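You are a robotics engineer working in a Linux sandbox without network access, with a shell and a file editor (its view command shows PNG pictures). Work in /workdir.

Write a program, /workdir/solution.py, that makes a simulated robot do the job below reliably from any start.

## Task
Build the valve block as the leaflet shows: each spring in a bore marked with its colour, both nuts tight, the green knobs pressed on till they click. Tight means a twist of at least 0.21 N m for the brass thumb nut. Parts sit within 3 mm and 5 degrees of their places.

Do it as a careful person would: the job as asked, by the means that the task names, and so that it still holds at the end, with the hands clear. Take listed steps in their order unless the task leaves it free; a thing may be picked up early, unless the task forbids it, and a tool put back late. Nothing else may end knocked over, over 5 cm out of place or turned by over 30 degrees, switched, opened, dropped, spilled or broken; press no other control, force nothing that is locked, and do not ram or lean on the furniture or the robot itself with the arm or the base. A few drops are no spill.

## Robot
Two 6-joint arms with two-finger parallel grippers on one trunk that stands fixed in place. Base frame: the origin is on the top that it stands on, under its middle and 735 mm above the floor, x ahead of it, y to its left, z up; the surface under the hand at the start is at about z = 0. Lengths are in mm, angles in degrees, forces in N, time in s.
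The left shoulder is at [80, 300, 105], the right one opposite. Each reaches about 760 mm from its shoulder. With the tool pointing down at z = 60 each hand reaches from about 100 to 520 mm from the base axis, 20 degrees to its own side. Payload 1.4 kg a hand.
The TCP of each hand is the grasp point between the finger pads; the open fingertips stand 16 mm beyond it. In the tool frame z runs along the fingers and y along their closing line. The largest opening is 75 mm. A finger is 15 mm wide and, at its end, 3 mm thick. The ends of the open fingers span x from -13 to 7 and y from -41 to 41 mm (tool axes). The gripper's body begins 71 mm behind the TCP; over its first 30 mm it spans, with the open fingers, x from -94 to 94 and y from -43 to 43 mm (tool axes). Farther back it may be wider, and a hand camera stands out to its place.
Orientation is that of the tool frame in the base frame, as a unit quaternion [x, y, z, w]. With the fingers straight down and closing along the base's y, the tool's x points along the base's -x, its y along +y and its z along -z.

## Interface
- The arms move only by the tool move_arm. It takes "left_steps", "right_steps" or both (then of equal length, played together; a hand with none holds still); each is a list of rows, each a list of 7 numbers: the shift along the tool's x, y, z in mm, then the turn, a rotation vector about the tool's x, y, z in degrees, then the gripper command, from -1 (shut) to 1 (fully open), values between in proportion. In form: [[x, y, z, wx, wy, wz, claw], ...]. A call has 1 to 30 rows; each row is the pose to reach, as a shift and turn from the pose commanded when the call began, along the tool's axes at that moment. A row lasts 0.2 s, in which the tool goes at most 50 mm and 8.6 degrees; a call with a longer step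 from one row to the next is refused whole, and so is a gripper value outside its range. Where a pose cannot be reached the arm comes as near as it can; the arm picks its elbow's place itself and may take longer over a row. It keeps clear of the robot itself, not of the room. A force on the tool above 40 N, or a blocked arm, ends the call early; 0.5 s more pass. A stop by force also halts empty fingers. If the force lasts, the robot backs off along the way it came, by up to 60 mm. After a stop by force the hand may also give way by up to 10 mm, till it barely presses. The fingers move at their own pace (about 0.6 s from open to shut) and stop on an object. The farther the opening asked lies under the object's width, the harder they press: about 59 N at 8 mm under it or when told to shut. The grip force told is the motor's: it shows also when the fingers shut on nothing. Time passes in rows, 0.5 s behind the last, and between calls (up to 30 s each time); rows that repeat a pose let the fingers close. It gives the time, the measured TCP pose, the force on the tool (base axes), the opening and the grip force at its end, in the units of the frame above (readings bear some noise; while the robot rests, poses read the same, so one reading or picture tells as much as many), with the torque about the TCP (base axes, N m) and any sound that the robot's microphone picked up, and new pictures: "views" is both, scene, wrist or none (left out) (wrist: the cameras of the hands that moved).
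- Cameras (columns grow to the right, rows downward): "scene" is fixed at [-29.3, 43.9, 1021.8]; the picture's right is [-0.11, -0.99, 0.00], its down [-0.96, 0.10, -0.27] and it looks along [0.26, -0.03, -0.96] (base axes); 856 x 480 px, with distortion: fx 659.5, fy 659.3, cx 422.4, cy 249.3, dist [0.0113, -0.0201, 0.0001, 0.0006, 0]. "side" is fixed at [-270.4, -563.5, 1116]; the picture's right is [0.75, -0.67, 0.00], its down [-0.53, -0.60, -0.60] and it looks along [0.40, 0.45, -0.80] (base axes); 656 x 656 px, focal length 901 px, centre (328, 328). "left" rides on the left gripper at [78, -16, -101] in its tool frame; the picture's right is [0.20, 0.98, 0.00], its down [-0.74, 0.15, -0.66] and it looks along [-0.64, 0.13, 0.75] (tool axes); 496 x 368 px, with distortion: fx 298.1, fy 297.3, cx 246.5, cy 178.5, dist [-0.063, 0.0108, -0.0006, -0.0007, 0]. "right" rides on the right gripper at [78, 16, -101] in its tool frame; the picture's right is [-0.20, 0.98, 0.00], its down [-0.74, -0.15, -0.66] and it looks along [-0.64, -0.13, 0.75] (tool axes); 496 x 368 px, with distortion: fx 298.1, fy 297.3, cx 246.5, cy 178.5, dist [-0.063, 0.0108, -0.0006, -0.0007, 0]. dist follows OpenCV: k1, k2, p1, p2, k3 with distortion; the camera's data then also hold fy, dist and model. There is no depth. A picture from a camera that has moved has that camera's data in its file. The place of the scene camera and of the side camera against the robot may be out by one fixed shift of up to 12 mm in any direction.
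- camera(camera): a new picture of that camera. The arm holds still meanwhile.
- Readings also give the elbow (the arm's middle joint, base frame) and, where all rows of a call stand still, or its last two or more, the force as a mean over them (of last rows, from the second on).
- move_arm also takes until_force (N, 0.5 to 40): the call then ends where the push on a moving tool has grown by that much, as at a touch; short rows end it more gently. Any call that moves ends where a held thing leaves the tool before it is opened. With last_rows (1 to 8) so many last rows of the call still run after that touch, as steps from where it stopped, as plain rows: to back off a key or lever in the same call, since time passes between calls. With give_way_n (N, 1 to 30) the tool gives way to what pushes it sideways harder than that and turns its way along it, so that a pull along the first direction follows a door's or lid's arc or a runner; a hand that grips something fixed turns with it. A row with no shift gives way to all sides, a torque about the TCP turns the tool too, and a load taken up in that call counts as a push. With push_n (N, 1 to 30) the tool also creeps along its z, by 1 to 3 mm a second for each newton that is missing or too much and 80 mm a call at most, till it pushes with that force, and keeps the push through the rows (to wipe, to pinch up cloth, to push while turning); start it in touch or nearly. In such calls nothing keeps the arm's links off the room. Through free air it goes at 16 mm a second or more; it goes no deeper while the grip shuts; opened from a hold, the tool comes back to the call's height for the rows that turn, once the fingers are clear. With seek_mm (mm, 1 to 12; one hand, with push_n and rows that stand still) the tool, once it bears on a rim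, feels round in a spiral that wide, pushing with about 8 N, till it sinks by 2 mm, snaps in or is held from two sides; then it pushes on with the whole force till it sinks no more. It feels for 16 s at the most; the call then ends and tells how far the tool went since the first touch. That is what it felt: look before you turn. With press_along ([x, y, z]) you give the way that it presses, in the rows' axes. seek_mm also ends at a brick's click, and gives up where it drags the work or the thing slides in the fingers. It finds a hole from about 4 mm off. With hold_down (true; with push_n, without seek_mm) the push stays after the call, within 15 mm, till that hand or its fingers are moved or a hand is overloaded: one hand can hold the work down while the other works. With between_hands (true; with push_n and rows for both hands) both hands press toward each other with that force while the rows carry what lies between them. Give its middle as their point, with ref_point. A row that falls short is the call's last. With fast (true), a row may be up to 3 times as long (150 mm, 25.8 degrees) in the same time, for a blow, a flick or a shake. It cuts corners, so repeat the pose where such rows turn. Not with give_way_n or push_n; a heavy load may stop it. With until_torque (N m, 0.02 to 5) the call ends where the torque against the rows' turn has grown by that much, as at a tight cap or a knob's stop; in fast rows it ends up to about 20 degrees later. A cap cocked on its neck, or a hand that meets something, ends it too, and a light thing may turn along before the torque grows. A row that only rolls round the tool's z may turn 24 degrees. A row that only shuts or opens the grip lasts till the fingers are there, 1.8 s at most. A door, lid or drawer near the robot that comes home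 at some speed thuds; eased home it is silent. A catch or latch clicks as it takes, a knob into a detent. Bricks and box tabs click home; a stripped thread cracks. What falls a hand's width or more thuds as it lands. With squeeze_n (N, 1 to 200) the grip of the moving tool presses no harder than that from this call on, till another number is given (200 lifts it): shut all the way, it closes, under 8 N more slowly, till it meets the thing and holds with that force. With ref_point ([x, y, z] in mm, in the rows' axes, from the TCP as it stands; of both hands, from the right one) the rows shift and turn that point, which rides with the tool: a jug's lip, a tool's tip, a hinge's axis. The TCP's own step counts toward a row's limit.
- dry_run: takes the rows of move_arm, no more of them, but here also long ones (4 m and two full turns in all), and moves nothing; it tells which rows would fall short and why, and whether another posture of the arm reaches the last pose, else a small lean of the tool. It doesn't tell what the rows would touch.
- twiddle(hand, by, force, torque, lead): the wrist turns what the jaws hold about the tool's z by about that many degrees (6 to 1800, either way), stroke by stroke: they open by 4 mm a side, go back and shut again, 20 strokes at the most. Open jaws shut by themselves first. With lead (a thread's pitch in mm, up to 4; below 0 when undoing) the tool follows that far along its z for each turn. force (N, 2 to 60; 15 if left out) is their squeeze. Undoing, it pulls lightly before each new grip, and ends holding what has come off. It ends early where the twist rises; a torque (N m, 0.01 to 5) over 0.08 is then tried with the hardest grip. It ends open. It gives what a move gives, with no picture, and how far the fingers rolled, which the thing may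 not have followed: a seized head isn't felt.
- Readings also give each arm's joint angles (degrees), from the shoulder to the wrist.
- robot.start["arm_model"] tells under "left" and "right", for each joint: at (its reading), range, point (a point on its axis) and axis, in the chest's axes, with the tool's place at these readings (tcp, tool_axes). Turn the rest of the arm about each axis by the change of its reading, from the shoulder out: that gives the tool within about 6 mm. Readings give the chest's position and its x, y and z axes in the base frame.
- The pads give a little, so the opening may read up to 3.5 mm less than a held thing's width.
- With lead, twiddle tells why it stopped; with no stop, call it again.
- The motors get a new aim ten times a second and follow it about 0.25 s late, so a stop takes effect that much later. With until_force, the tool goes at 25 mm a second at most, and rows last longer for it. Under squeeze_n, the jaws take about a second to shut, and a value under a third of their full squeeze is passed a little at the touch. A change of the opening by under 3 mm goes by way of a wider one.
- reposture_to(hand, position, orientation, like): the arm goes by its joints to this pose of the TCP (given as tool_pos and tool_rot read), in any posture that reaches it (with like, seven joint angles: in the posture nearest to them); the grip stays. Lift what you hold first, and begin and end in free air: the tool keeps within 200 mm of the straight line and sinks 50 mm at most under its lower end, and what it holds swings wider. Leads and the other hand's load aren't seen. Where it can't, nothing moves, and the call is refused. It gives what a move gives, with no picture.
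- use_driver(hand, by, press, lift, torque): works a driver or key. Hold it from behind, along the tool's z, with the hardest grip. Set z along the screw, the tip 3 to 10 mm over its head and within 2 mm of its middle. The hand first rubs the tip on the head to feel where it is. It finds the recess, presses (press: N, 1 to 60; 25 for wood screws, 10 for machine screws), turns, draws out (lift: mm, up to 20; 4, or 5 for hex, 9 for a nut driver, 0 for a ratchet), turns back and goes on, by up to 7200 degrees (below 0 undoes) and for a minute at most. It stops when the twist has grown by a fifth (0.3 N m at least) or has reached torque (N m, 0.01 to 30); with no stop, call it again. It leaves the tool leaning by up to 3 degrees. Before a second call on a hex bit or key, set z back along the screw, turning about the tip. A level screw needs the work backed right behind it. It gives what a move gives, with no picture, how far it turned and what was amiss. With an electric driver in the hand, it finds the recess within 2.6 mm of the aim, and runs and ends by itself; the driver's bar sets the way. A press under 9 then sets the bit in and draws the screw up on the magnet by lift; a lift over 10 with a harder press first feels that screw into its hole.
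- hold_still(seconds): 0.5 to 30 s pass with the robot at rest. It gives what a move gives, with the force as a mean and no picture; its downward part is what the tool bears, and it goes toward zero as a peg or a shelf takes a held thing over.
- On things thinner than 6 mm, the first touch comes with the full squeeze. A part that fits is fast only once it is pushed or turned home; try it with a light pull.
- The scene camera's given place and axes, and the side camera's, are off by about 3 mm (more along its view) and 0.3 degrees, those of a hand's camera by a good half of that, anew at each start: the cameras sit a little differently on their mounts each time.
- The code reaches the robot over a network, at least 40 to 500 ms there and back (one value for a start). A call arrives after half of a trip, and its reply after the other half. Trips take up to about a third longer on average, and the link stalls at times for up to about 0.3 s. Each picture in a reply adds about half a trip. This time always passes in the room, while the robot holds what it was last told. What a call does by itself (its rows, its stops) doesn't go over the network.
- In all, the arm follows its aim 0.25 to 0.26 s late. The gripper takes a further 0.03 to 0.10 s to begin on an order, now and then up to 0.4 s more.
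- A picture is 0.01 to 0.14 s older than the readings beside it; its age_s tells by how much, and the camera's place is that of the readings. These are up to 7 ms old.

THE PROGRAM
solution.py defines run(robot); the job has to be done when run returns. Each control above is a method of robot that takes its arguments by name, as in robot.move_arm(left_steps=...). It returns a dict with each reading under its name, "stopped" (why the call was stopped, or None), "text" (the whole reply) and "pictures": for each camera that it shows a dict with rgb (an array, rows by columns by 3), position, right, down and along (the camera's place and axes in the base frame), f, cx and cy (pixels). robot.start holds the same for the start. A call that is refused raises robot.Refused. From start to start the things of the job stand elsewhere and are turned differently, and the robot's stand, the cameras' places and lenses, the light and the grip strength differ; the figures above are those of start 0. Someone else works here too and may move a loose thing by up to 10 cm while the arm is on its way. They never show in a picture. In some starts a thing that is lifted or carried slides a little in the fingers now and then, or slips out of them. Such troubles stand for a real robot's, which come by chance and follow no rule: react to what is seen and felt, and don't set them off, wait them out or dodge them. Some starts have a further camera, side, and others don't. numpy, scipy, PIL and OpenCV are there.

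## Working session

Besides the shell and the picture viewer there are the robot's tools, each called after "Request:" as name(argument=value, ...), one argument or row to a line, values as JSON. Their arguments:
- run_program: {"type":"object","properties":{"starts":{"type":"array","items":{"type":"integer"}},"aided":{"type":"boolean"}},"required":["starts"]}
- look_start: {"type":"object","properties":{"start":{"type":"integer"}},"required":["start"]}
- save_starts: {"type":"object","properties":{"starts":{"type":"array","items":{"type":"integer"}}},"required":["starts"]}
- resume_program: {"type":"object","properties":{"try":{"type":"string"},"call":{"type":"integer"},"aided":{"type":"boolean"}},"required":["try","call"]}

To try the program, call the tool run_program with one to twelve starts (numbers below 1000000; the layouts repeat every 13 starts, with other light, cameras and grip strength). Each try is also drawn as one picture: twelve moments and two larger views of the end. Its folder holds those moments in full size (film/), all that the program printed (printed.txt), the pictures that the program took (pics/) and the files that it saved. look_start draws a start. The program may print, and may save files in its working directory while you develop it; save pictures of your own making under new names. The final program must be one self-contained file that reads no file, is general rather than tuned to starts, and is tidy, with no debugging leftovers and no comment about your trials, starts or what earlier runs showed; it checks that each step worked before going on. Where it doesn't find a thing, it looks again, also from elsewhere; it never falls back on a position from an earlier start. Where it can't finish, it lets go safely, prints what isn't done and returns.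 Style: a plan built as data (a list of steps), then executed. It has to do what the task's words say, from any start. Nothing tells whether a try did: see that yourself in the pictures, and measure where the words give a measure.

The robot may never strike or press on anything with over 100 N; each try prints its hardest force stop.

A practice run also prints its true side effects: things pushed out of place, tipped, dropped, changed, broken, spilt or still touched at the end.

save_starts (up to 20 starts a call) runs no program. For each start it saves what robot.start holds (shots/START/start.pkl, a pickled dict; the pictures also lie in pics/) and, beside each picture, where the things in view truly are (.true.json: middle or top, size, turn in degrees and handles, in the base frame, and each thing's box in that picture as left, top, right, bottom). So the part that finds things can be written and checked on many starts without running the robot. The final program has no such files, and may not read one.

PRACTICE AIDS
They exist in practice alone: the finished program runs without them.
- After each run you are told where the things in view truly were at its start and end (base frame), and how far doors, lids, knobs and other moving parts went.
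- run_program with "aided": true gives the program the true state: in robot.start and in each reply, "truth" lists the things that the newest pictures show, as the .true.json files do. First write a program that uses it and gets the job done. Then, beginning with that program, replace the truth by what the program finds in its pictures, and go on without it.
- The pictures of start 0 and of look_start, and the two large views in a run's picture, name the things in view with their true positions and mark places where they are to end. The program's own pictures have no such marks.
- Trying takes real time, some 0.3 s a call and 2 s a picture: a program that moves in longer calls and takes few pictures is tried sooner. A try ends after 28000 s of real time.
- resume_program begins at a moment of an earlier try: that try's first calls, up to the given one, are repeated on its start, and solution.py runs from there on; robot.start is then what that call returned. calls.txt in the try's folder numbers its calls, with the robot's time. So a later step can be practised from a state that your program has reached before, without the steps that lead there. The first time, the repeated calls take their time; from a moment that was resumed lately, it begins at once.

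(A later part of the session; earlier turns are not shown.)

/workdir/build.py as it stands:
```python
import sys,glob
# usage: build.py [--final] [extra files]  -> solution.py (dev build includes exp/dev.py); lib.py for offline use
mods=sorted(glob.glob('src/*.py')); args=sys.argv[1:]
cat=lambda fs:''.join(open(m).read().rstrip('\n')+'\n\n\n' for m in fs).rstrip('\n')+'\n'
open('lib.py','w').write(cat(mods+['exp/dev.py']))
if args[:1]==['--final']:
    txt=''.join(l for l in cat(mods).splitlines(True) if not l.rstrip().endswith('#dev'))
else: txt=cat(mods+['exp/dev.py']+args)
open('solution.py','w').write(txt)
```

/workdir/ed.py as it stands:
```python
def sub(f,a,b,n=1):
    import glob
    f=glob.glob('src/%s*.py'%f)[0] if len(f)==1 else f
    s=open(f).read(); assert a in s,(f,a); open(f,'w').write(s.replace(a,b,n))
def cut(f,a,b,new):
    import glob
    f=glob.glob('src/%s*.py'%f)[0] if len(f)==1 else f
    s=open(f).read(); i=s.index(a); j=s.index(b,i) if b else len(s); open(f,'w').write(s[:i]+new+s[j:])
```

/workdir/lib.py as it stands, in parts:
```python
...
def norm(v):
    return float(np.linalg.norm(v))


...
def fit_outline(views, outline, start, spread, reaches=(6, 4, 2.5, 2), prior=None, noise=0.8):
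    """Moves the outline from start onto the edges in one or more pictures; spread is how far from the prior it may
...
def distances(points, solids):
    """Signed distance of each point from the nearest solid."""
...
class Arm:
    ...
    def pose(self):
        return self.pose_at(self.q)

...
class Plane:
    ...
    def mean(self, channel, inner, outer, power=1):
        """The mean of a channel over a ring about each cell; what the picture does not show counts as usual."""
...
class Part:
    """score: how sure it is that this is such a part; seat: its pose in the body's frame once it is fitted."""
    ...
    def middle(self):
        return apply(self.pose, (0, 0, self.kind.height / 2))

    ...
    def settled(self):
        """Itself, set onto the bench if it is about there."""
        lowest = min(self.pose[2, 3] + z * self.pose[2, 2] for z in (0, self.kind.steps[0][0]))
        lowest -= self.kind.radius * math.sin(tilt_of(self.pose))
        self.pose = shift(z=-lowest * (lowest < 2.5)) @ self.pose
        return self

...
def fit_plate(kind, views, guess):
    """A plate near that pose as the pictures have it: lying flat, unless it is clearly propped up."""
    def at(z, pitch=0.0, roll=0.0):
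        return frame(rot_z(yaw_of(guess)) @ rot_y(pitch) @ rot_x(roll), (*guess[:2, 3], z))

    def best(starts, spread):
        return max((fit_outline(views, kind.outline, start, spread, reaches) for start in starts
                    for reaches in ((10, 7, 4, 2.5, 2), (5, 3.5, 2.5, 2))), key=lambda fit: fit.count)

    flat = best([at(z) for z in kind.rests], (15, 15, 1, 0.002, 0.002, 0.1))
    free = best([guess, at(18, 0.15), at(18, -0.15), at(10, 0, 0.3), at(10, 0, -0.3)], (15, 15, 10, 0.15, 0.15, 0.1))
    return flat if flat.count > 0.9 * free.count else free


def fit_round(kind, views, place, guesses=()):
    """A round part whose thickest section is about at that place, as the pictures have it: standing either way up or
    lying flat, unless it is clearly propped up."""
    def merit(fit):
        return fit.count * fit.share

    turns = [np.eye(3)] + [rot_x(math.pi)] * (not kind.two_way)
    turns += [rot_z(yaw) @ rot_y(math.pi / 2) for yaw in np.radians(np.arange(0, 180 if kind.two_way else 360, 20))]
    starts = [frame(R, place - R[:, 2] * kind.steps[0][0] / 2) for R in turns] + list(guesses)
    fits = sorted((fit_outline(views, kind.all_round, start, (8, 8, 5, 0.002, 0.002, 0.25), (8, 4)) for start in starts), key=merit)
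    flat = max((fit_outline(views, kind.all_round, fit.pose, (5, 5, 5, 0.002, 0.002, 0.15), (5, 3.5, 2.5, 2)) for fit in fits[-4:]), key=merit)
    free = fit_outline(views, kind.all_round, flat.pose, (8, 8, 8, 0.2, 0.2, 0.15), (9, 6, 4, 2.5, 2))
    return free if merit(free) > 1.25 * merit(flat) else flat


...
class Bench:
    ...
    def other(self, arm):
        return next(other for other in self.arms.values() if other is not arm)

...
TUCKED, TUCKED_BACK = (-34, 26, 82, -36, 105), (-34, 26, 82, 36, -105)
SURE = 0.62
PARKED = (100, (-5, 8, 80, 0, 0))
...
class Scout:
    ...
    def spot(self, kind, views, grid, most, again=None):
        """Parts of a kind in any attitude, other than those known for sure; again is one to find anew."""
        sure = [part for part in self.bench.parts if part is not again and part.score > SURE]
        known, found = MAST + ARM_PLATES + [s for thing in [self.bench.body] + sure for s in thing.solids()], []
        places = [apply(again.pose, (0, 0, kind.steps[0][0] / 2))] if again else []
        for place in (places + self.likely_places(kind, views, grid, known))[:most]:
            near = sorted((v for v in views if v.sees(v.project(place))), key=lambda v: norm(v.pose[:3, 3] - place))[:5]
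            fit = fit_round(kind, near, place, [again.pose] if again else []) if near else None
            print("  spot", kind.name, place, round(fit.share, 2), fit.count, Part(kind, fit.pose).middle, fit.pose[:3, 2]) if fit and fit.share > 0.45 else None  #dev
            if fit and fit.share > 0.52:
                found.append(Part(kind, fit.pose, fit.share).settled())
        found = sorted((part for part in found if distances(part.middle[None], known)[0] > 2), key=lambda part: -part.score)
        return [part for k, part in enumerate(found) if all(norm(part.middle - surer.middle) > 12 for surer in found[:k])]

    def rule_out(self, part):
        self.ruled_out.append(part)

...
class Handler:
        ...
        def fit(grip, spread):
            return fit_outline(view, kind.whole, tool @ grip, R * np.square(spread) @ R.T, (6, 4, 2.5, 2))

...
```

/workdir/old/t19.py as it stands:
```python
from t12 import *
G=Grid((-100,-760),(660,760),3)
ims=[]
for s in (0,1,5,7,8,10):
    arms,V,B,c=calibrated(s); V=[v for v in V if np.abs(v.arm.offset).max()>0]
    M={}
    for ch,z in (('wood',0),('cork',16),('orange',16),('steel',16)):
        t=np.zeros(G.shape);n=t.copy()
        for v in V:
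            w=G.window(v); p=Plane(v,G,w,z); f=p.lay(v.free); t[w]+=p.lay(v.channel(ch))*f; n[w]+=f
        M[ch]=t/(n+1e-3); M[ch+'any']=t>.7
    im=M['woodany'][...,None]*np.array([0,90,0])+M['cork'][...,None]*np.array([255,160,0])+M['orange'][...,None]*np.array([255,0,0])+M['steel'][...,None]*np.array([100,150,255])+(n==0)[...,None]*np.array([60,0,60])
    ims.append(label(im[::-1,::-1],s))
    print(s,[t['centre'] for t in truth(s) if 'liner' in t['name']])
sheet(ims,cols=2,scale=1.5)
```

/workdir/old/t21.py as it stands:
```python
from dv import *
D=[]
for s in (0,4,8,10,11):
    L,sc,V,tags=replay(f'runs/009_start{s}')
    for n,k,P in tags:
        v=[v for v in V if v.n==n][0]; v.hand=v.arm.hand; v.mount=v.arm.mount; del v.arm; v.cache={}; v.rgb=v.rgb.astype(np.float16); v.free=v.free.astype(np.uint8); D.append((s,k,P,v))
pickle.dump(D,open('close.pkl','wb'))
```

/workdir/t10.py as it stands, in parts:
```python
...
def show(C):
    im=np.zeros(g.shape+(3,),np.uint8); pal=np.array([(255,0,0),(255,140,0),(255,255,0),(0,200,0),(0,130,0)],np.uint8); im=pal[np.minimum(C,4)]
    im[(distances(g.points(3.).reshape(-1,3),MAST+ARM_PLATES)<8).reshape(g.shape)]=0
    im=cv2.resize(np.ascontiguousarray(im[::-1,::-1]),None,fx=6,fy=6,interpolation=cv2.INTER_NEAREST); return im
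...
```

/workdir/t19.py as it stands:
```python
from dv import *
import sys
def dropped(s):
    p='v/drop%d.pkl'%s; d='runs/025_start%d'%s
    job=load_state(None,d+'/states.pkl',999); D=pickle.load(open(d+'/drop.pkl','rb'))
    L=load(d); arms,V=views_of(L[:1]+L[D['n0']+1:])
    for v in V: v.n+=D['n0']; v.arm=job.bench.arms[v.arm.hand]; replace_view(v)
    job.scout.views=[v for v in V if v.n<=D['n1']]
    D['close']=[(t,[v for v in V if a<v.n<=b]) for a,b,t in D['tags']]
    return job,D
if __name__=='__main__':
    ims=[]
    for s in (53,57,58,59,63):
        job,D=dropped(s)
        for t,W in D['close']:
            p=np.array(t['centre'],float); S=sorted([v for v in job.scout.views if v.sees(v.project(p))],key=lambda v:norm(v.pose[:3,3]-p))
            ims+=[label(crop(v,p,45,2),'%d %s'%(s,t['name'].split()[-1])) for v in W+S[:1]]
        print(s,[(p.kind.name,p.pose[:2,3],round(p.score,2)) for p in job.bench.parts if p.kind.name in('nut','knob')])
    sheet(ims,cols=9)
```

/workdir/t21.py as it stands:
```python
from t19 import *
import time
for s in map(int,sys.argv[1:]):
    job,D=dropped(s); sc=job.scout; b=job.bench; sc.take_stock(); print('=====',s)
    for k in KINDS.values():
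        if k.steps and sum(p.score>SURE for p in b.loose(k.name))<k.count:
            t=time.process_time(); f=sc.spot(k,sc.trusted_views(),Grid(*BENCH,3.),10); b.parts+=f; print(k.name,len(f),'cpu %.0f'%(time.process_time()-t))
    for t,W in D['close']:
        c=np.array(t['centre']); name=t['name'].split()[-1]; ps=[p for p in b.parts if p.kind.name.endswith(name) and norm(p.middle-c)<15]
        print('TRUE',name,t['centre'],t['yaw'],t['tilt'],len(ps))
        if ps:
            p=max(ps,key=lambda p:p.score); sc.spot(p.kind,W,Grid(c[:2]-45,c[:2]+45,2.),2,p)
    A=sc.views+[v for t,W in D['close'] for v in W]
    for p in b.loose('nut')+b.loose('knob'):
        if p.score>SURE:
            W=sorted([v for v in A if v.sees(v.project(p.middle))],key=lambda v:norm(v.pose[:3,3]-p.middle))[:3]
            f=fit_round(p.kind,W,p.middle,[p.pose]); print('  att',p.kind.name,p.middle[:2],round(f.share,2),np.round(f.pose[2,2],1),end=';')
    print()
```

View /workdir/v/a.png

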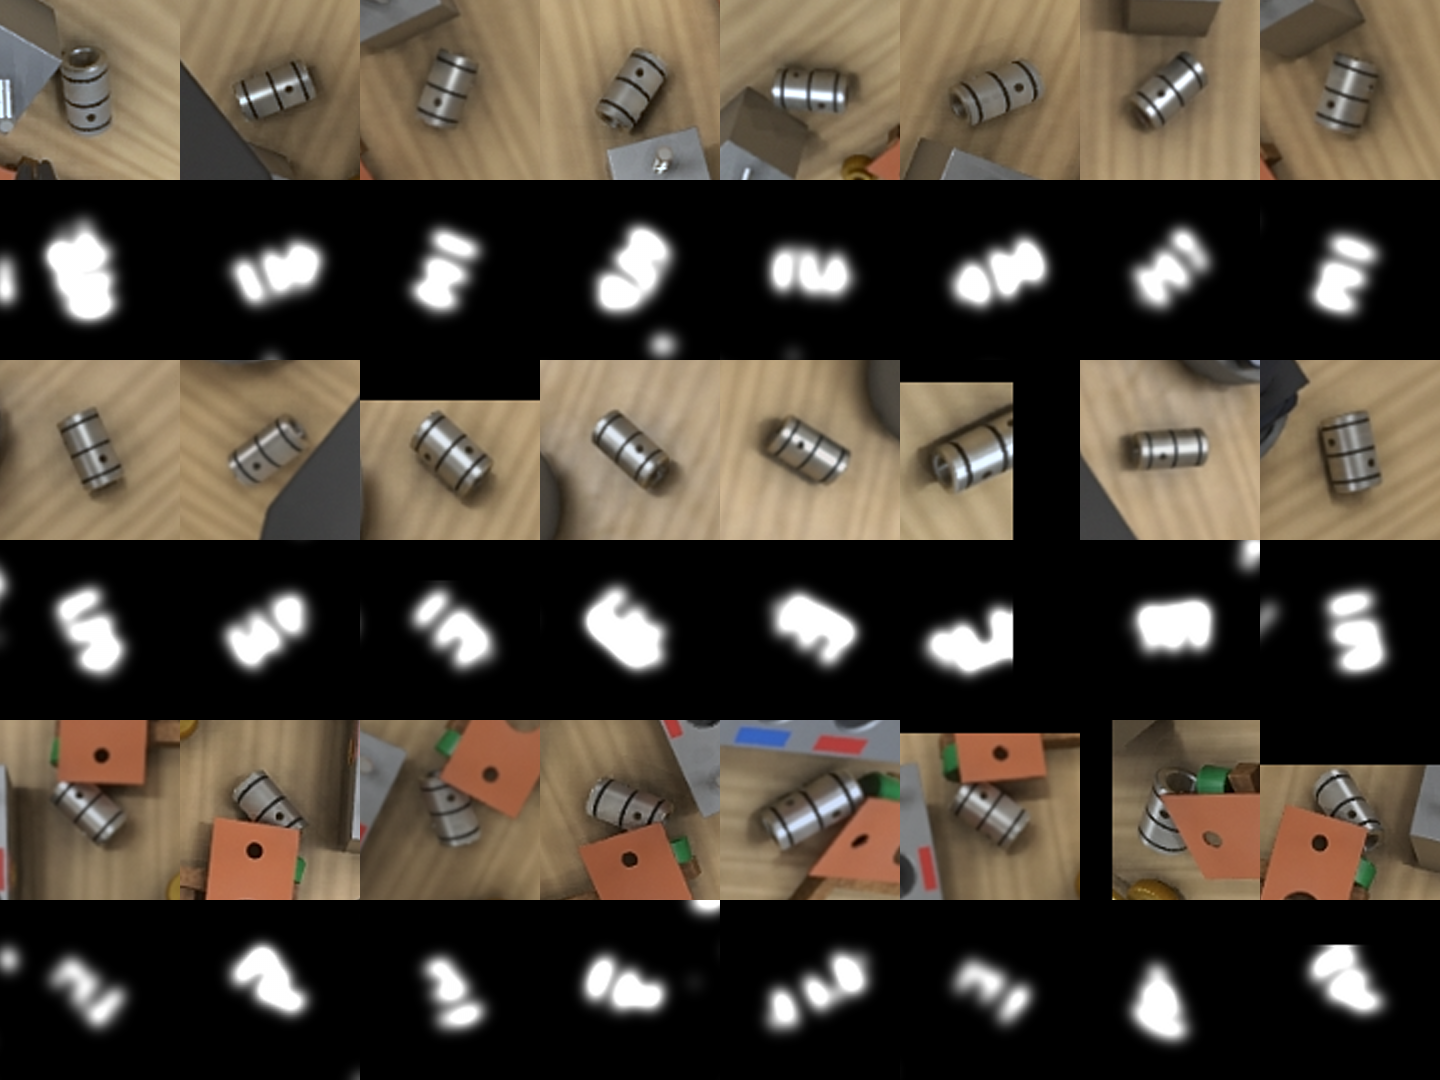

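```bash
cd /workdir && cat > e.py <<'E'
from ed import *
sub('h','''    return free if merit(free) > 1.25 * merit(flat) else flat
''','''    pose = (free if merit(free) > 1.25 * merit(flat) else flat).pose
    each = sorted((fit_outline(view, kind.all_round, pose, (2, 2, 0.5, 0.002, 0.002, 0.02), (4, 2.5, 2)) for view in views), key=merit)
    return Part(kind, pose, float(np.mean([fit.share * min(fit.count / 20, 1) for fit in each[len(each) // 3:]]))).settled()
''')
sub('h','''    lying flat, unless it is clearly propped up."""
    def merit''','''    lying flat, unless it is clearly propped up. Its score is the share of its edges that the better pictures show."""
    def merit''')
cut('j','''            fit = fit_round(kind, near, place''','''    def rule_out(self''','''            part = fit_round(kind, near, place, [again.pose] if again else []) if near else None
            print("  spot", kind.name, place, round(part.score, 2), part.middle, part.pose[:3, 2]) if part and part.score > 0.5 else None  #dev
            if part and part.score > 0.55 and distances(part.middle[None], known)[0] > 2:
                found.append(part)
        return [part for k, part in enumerate(found) if all(norm(part.middle - other.middle) > 12 for other in found[:k])]

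''')
sub('j','SURE = 0.62','SURE = 0.7')
E
python3 e.py && python3 build.py && sed -i "s/f=fit_round(p.kind,W,p.middle,\[p.pose\]); print('  att',p.kind.name,p.middle\[:2\],round(f.share,2)/f=fit_round(p.kind,W,p.middle,[p.pose]); 0 and print('  att',p.kind.name,p.middle[:2],round(f.score,2)/; s/,2.),2,p)/,2.),1,p)/" t21.py
python3 t21.py 53 57 58 > /tmp/o1 & python3 t21.py 63 59 > /tmp/o2; wait; cat /tmp/o1 /tmp/o2 | sed 's/array//g; s/  */ /g' | grep -v cpu
```

```text
===== 53
 spot liner [95. 48. 22.5] 0.8 [93.88 50.65 12.51] [-0.1 0.99 0. ]
 spot liner [ 326. -192. 12.5] 0.73 [ 324.47 -200.36 12.59] [0.26 0.97 0. ]
 spot liner [89. 66. 12.5] 0.5 [92.55 66.68 12.5 ] [-0.1 0.99 -0. ]
 spot liner [ 224. -678. 12.5] 0.52 [ 227.14 -677.29 12.5 ] [1. 0. 0.]
 spot red spring [ 344. -546. 7.] 0.51 [ 347.55 -546.98 7. ] [0.02 1. 0. ]
 spot red spring [ 344. -612. 7.] 0.52 [ 348.95 -612.97 7. ] [ 0. 1. -0.]
 spot red spring [ 344. -678. 7.] 0.53 [ 347.67 -676.94 7. ] [0.01 1. 0. ]
 spot red spring [272. -33. 59.] 0.9 [270.02 -31.23 59.64] [-0. -0. 1.]
 spot red spring [ 296. -669. 7.] 0.52 [ 297.75 -672.97 7. ] [-0.02 1. -0. ]
 spot red spring [ 311. -399. 7.] 0.95 [ 308.56 -397.48 28.98] [-0. -0. 1.]
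 spot spool [ 347. -222. 7.5] 0.84 [ 326.61 -230.04 7.54] [-0.92 -0.4 0. ]
 spot spool [ 368. -381. 7.5] 0.57 [ 357.96 -380.6 46.52] [-0. 0. 1.]
 spot spool [ 353. -336. 7.5] 0.61 [ 344.78 -342.77 34.61] [-0. -0. 1.]
 spot spool [ 326. -312. 37.5] 0.67 [ 331.56 -304.82 35.18] [ 0.01 -0.01 1. ]
 spot nut [ 164. -114. 13.4] 0.97 [ 163.34 -112.13 8. ] [0. 0. 1.]
 spot nut [ 302. -438. 33.4] 0.75 [ 311.2 -440.34 11.36] [-0. 0. -1.]
 spot nut [ 440. -639. 13.4] 0.62 [ 438.52 -636.15 13.4 ] [-0.69 -0.73 0. ]
TRUE spool [328.0, -230.0, 8.0] 113.0 90 1
TRUE liner [324.0, -200.0, 12.0] 165.0 90 1
 spot liner [ 324.47 -200.36 12.59] 0.78 [ 323.7 -199.77 12.59] [0.3 0.95 0. ]
TRUE liner [94.0, 51.0, 13.0] 6.0 90 1
 spot liner [93.88 50.65 12.51] 0.81 [92.65 51.26 12.51] [-0.11 0.99 -0. ]
TRUE knob [364.0, -259.0, 11.0] 27.0 90 1
 spot knob [ 364. -260. 7.5] 0.93 [ 363.18 -260. 11. ] [-0.49 0.87 0. ]

===== 57
 spot liner [266. -42. 22.5] 0.78 [261.86 -46.57 12.71] [ 0.72 0.69 -0.01]
 spot liner [ 221. -777. 12.5] 0.61 [ 228.87 -782.11 16.54] [-0.98 -0.09 -0.19]
 spot blue spring [ 422. -156. 7.] 0.85 [ 424.67 -155.43 7. ] [ 0.91 0.41 -0. ]
 spot blue spring [ 239. -441. 37.] 1.0 [ 241.55 -451.65 28.78] [-0. -0. 1.]
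 spot blue spring [ 242. -462. 17.] 1.0 [ 241.58 -451.72 28.99] [-0. -0. 1.]
 spot spool [ 314. -303. 17.5] 0.74 [ 314.71 -304.05 31.51] [ 0. -0. 1.]
 spot spool [ 272. -501. 37.5] 0.71 [ 282.15 -504.13 40.17] [-0.05 0.04 1. ]
 spot spool [ 299. -471. 7.5] 0.72 [ 292.48 -464.82 37.21] [-0.07 0.04 1. ]
 spot spool [ 302. -417. 37.5] 0.62 [ 302.17 -425.91 46.28] [ 0. -0. 1.]
 spot nut [ 140. -321. 13.4] 0.87 [ 138.42 -320.78 8. ] [ 0. -0. 1.]
 spot nut [ 422. -723. 13.4] 0.5 [ 432.1 -735.49 13.4 ] [ 0.91 0.41 -0. ]
 spot nut [329. -93. 33.4] 0.87 [338.11 -90. 8. ] [ 0. 0. -1.]
 spot nut [ 137. -300. 23.4] 0.61 [ 140.25 -314.95 13.4 ] [-0.31 -0.95 0. ]
TRUE spring [423.0, -155.0, 7.0] -68.0 90 2
 spot blue spring [ 424.67 -155.43 7. ] 0.65 [ 423.41 -155.8 7.21] [ 0.9 0.43 -0.02]
TRUE liner [260.0, -46.0, 13.0] 133.0 90 1
 spot liner [261.86 -46.57 12.71] 0.91 [262.24 -45.57 12.5 ] [ 0.74 0.68 -0. ]
TRUE knob [190.0, -316.0, 11.0] 161.0 90 1
 spot knob [ 190. -318. 7.5] 0.87 [ 190.43 -315.41 11. ] [ 0.33 0.94 -0. ]

===== 58
 spot liner [ 359. -339. 12.5] 0.73 [ 357.65 -344.67 12.51] [-0.05 1. 0. ]
 spot liner [332. -6. 22.5] 0.6 [332.17 -3.59 12.5 ] [-0.72 0.7 0. ]
 spot blue spring [ 146. -120. 7.] 0.88 [ 144.84 -120.09 7. ] [0.99 0.16 0. ]
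 spot blue spring [ 236. -117. 59.] 0.6 [ 236.41 -115.76 49.13] [-0.02 1. 0. ]
 spot blue spring [ 260. -333. 17.] 0.98 [ 254.87 -340.76 29.78] [-0. 0. 1.]
 spot spool [356. -96. 7.5] 0.78 [374.02 -81.55 14.47] [0.76 0.61 0.23]
 spot spool [ 305. -288. 37.5] 0.62 [ 302.76 -294.84 46.69] [-0. -0. 1.]
 spot spool [ 299. -306. 37.5] 0.6 [ 302.63 -294.98 47.28] [ 0. -0. 1.]
 spot spool [ 314. -369. 37.5] 0.62 [ 311.88 -375. 36.44] [-0.01 0.03 1. ]
 spot nut [ 293. -375. 33.4] 0.7 [ 293.42 -376.11 29.78] [-0.44 -0.15 0.88]
 spot nut [350. -93. 23.4] 0.55 [357.77 -90.36 13.4 ] [ 0.7 -0.72 -0. ]
 spot nut [ 440. -639. 13.4] 0.61 [ 441.13 -639.19 13.65] [-0.69 -0.72 0.03]
 spot knob [ 374. -171. 21.] 0.87 [ 387.15 -163.42 8.19] [-0.06 0.02 1. ]
 spot knob [ 125. -435. 31.] 0.9 [ 120.7 -430.29 8.75] [ 0.04 -0.11 0.99]
 spot knob [ 128. -417. 21.] 0.59 [ 123.02 -429.22 11. ] [0.92 0.38 0. ]
 spot knob [ 182. -390. 21.] 0.82 [ 180.37 -404.26 7.5 ] [ 0. -0. 1.]
TRUE spool [374.0, -82.0, 15.0] -58.0 76 1
 spot spool [359.54 -93.07 10.15] 0.73 [374.05 -79.54 14.45] [0.76 0.61 0.23]
TRUE spring [145.0, -120.0, 7.0] 99.0 90 2
 spot blue spring [ 144.84 -120.09 7. ] 0.82 [ 145.96 -118.98 7. ] [ 0.99 0.1 -0. ]
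TRUE liner [332.0, -4.0, 13.0] -135.0 90 1
 spot liner [332.17 -3.59 12.5 ] 0.6 [332.62 -2.88 12.5 ] [-0.72 0.7 0. ]
TRUE liner [358.0, -344.0, 13.0] -176.0 90 1
 spot liner [ 357.65 -344.67 12.51] 0.68 [ 357.77 -344.71 12.52] [-0.04 1. 0. ]
TRUE knob [321.0, 30.0, 11.0] -11.0 90 0

===== 63
 spot liner [338. 132. 12.5] 0.79 [335.92 132.78 12.5 ] [1. 0. 0.]
 spot liner [323. 60. 12.5] 0.77 [317.46 57.19 12.5 ] [0.61 0.79 0. ]
 spot spool [260. 81. 59.5] 0.84 [245.38 67.87 55.5 ] [-0.75 -0.66 0. ]
 spot spool [ 230. -831. 17.5] 0.5 [ 251.16 -817.19 21.23] [0.87 0.5 0. ]
 spot nut [ 146. -300. 13.4] 0.95 [ 146.22 -299.98 8. ] [ 0. -0. 1.]
 spot nut [383. 45. 33.4] 0.8 [402.45 40.62 15.57] [-0.8 0.19 0.57]
 spot nut [ 440. -444. 13.4] 0.51 [ 436.26 -440.33 13.4 ] [ 0.71 0.71 -0. ]
 spot nut [ 233. -837. 13.4] 0.59 [ 228.25 -836.42 13.4 ] [0.83 0.56 0. ]
 spot nut [ 236. -891. 13.4] 0.53 [ 232.16 -890.49 17.81] [0.85 0.52 0. ]
 spot nut [386. 27. 23.4] 0.58 [395.96 38.33 15.6 ] [ 0.62 0.6 -0.5 ]
TRUE spool [246.0, 68.0, 54.0] -47.0 91 1
 spot spool [259.62 80.45 55.49] 0.84 [245.88 67.36 54.47] [-0.74 -0.67 -0. ]
TRUE liner [335.0, 133.0, 13.0] 90.0 90 1
 spot liner [335.92 132.78 12.5 ] 0.78 [335.16 132.92 12.5 ] [-1. 0.05 -0. ]
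TRUE liner [317.0, 58.0, 13.0] 143.0 90 1
 spot liner [317.46 57.19 12.5 ] 0.74 [317.02 57.56 12.5 ] [ 0.6 0.8 -0. ]

===== 59
 spot liner [83. 63. 22.5] 0.65 [82.42 63.63 12.5 ] [ 0.95 -0.32 -0. ]
 spot red spring [ 374. -129. 7.] 0.92 [ 373.67 -128.86 7. ] [-0.97 -0.25 0. ]
 spot red spring [ 347. -495. 7.] 0.54 [ 349.1 -497.35 7. ] [0.01 1. 0. ]
 spot red spring [ 347. -561. 7.] 0.55 [ 349.37 -563.02 7. ] [-0.01 1. 0. ]
 spot red spring [ 299. -618. 7.] 0.54 [ 299.72 -623.33 7. ] [-0.09 1. -0. ]
 spot blue spring [ 293. -273. 27.] 1.0 [ 292.3 -272.12 28.66] [ 0. -0. 1.]
 spot blue spring [239. -30. 59.] 0.5 [238.47 -27.11 42.55] [-0.13 0.37 0.92]
 spot blue spring [ 308. -354. 17.] 1.0 [ 298.61 -352.36 28.46] [-0. 0. 1.]
 spot spool [ 455. -171. 7.5] 0.82 [ 470.33 -174.24 7.5 ] [ 0.96 -0.27 -0. ]
 spot spool [ 353. -261. 7.5] 0.54 [ 344.4 -268.08 45.75] [-0. -0.04 1. ]
 spot spool [ 365. -387. 7.5] 0.61 [ 353.54 -388.13 45.05] [-0.03 0. 1. ]
 spot knob [341. 27. 31.] 0.83 [347.97 23.38 7.5 ] [ 0. -0. 1.]
 spot knob [ 140. -189. 21.] 0.78 [ 128.76 -178.26 7.5 ] [0. 0. 1.]
TRUE liner [82.0, 64.0, 13.0] 69.0 90 1
 spot liner [82.42 63.63 12.5 ] 0.77 [82.34 63.91 12.51] [ 0.94 -0.34 -0. ]
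TRUE spool [470.0, -174.0, 8.0] -105.0 90 1
 spot spool [ 452.04 -169.11 7.5 ] 0.68 [ 469.71 -173.48 7.5 ] [ 0.96 -0.26 -0. ]
TRUE spring [375.0, -128.0, 7.0] 106.0 90 2
 spot red spring [ 373.67 -128.86 7. ] 0.7 [ 372.89 -128.59 7.03] [-0.98 -0.21 0. ]
```

```bash
cd /workdir && wc -l src/* && cat build.py && cat exp/dev.py
```

```text
   172 src/a_geom.py
   286 src/b_view.py
   106 src/c_space.py
   224 src/d_arm.py
    62 src/e_block.py
    69 src/f_calibrate.py
   141 src/g_search.py
   212 src/h_parts.py
   190 src/i_bench.py
   206 src/j_survey.py
   160 src/k_plan.py
   301 src/l_handle.py
   158 src/m_job.py
  2287 total
import sys,glob
# usage: build.py [--final] [extra files]  -> solution.py (dev build includes exp/dev.py); lib.py for offline use
mods=sorted(glob.glob('src/*.py')); args=sys.argv[1:]
cat=lambda fs:''.join(open(m).read().rstrip('\n')+'\n\n\n' for m in fs).rstrip('\n')+'\n'
open('lib.py','w').write(cat(mods+['exp/dev.py']))
if args[:1]==['--final']:
    txt=''.join(l for l in cat(mods).splitlines(True) if not l.rstrip().endswith('#dev'))
else: txt=cat(mods+['exp/dev.py']+args)
open('solution.py','w').write(txt)
import pickle, traceback, zlib, time as _time
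np.set_printoptions(precision=2,suppress=True,linewidth=200)
NOTES=[]; STATES=[]; T0=_time.time()
ATTEMPTS=4
def note(s): NOTES.append(s); print('##',s)
class Logged:
    def __init__(self,robot):
        self.robot=robot; self.start=robot.start; self.Refused=robot.Refused; self.n=0
        self.f=open('log.pkl','wb'); self.put('start',{},robot.start)
    def put(self,name,kw,r):
        pickle.dump((name,kw,dict(r,wall=_time.time()-T0,cpu=_time.process_time())),self.f); self.f.flush()
    def __getattr__(self,name):
        fn=getattr(self.robot,name)
        def call(**kw):
            try: r=fn(**kw)
            except self.Refused as e:
                note('REFUSED %s %s'%(name,e)); raise
            self.n+=1; self.put(name,kw,r)
            if r.get('heard') and 'snap' not in r['heard']: note('heard %s call %d'%(r['heard'],self.n))
            if r.get('stopped'): note('stopped %s call %d'%(r['stopped'],self.n))
            return r
        return call
def report(job):
    b=job.bench; print('body',b.body.pose[:3,3],round(np.degrees(yaw_of(b.body.pose)),2),b.body.colours,'call',job.robot.n)
    for a in b.arms.values(): print(' ',a.hand,a.calibrated,np.degrees(a.offset),a.stand[:3,3],np.degrees(rot_vec(a.stand[:3,:3])))
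    for k in KINDS: print(' ',k,' '.join('(%.0f,%.0f,%.0f %.2f)'%(*p.pose[:3,3],p.score) for p in b.loose(k)))
    cnt={k:len(b.loose(k))+len(b.fitted(k)) for k in KINDS}; note('stock '+' '.join(str(v) for v in cnt.values()))
def save_state(job):
    b=job.bench
    arms={h:{k:copy.deepcopy(v) for k,v in a.__dict__.items() if k not in('robot','reply','held')} for h,a in b.arms.items()}
    STATES.append(dict(n=job.robot.n,arms=arms,body=(b.body.pose,b.body.colours),parts=[(p.kind.name,p.pose,p.score,p.seat) for p in b.parts],
        bare=b.bare,height=b.height.astype(np.float16),to_do=[tuple(s) for s in job.to_do]))
    pickle.dump(STATES,open('states.pkl','wb'))
def load_state(robot,path,n):
    st=[s for s in pickle.load(open(path,'rb')) if s['n']<=n][-1]; arms={}
    for h,d in st['arms'].items():
        a=Arm.__new__(Arm); a.adrift=False; a.barred=[]; a.held_width=0; a.__dict__.update(d); a.robot=robot; a.held=None; arms[h]=a
        if robot is not None: a.take_readings(robot.start)
    b=Bench(arms); b.body=Body(*st['body']); b.bare=st['bare']; b.height=st['height'].astype(float)
    b.field=distance_field(b.height,5.)
    for name,P,score,seat in st['parts']: b.parts.append(Part(KINDS[name],P,score)); b.parts[-1].seat=seat
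    job=Job.__new__(Job); job.robot=robot; job.bench=b; job.scout=Scout(b); job.handler=Handler(job.scout); job.planner=job.handler.planner
    job.actions={"put in": job.assemble, "lay on": job.assemble, "press on": job.assemble, "screw on": job.screw_on}
    job.to_do=[Step(*s) for s in st['to_do']]
    if robot is not None: robot.n=st['n']
    return job
def summary(job):
    print('SUMMARY left',len(job.to_do),'calls',job.robot.n,'wall %.0f cpu %.0f'%(_time.time()-T0,_time.process_time()),'MB',__import__('resource').getrusage(0).ru_maxrss//1024); print('\n'.join(NOTES[-14:]))
```

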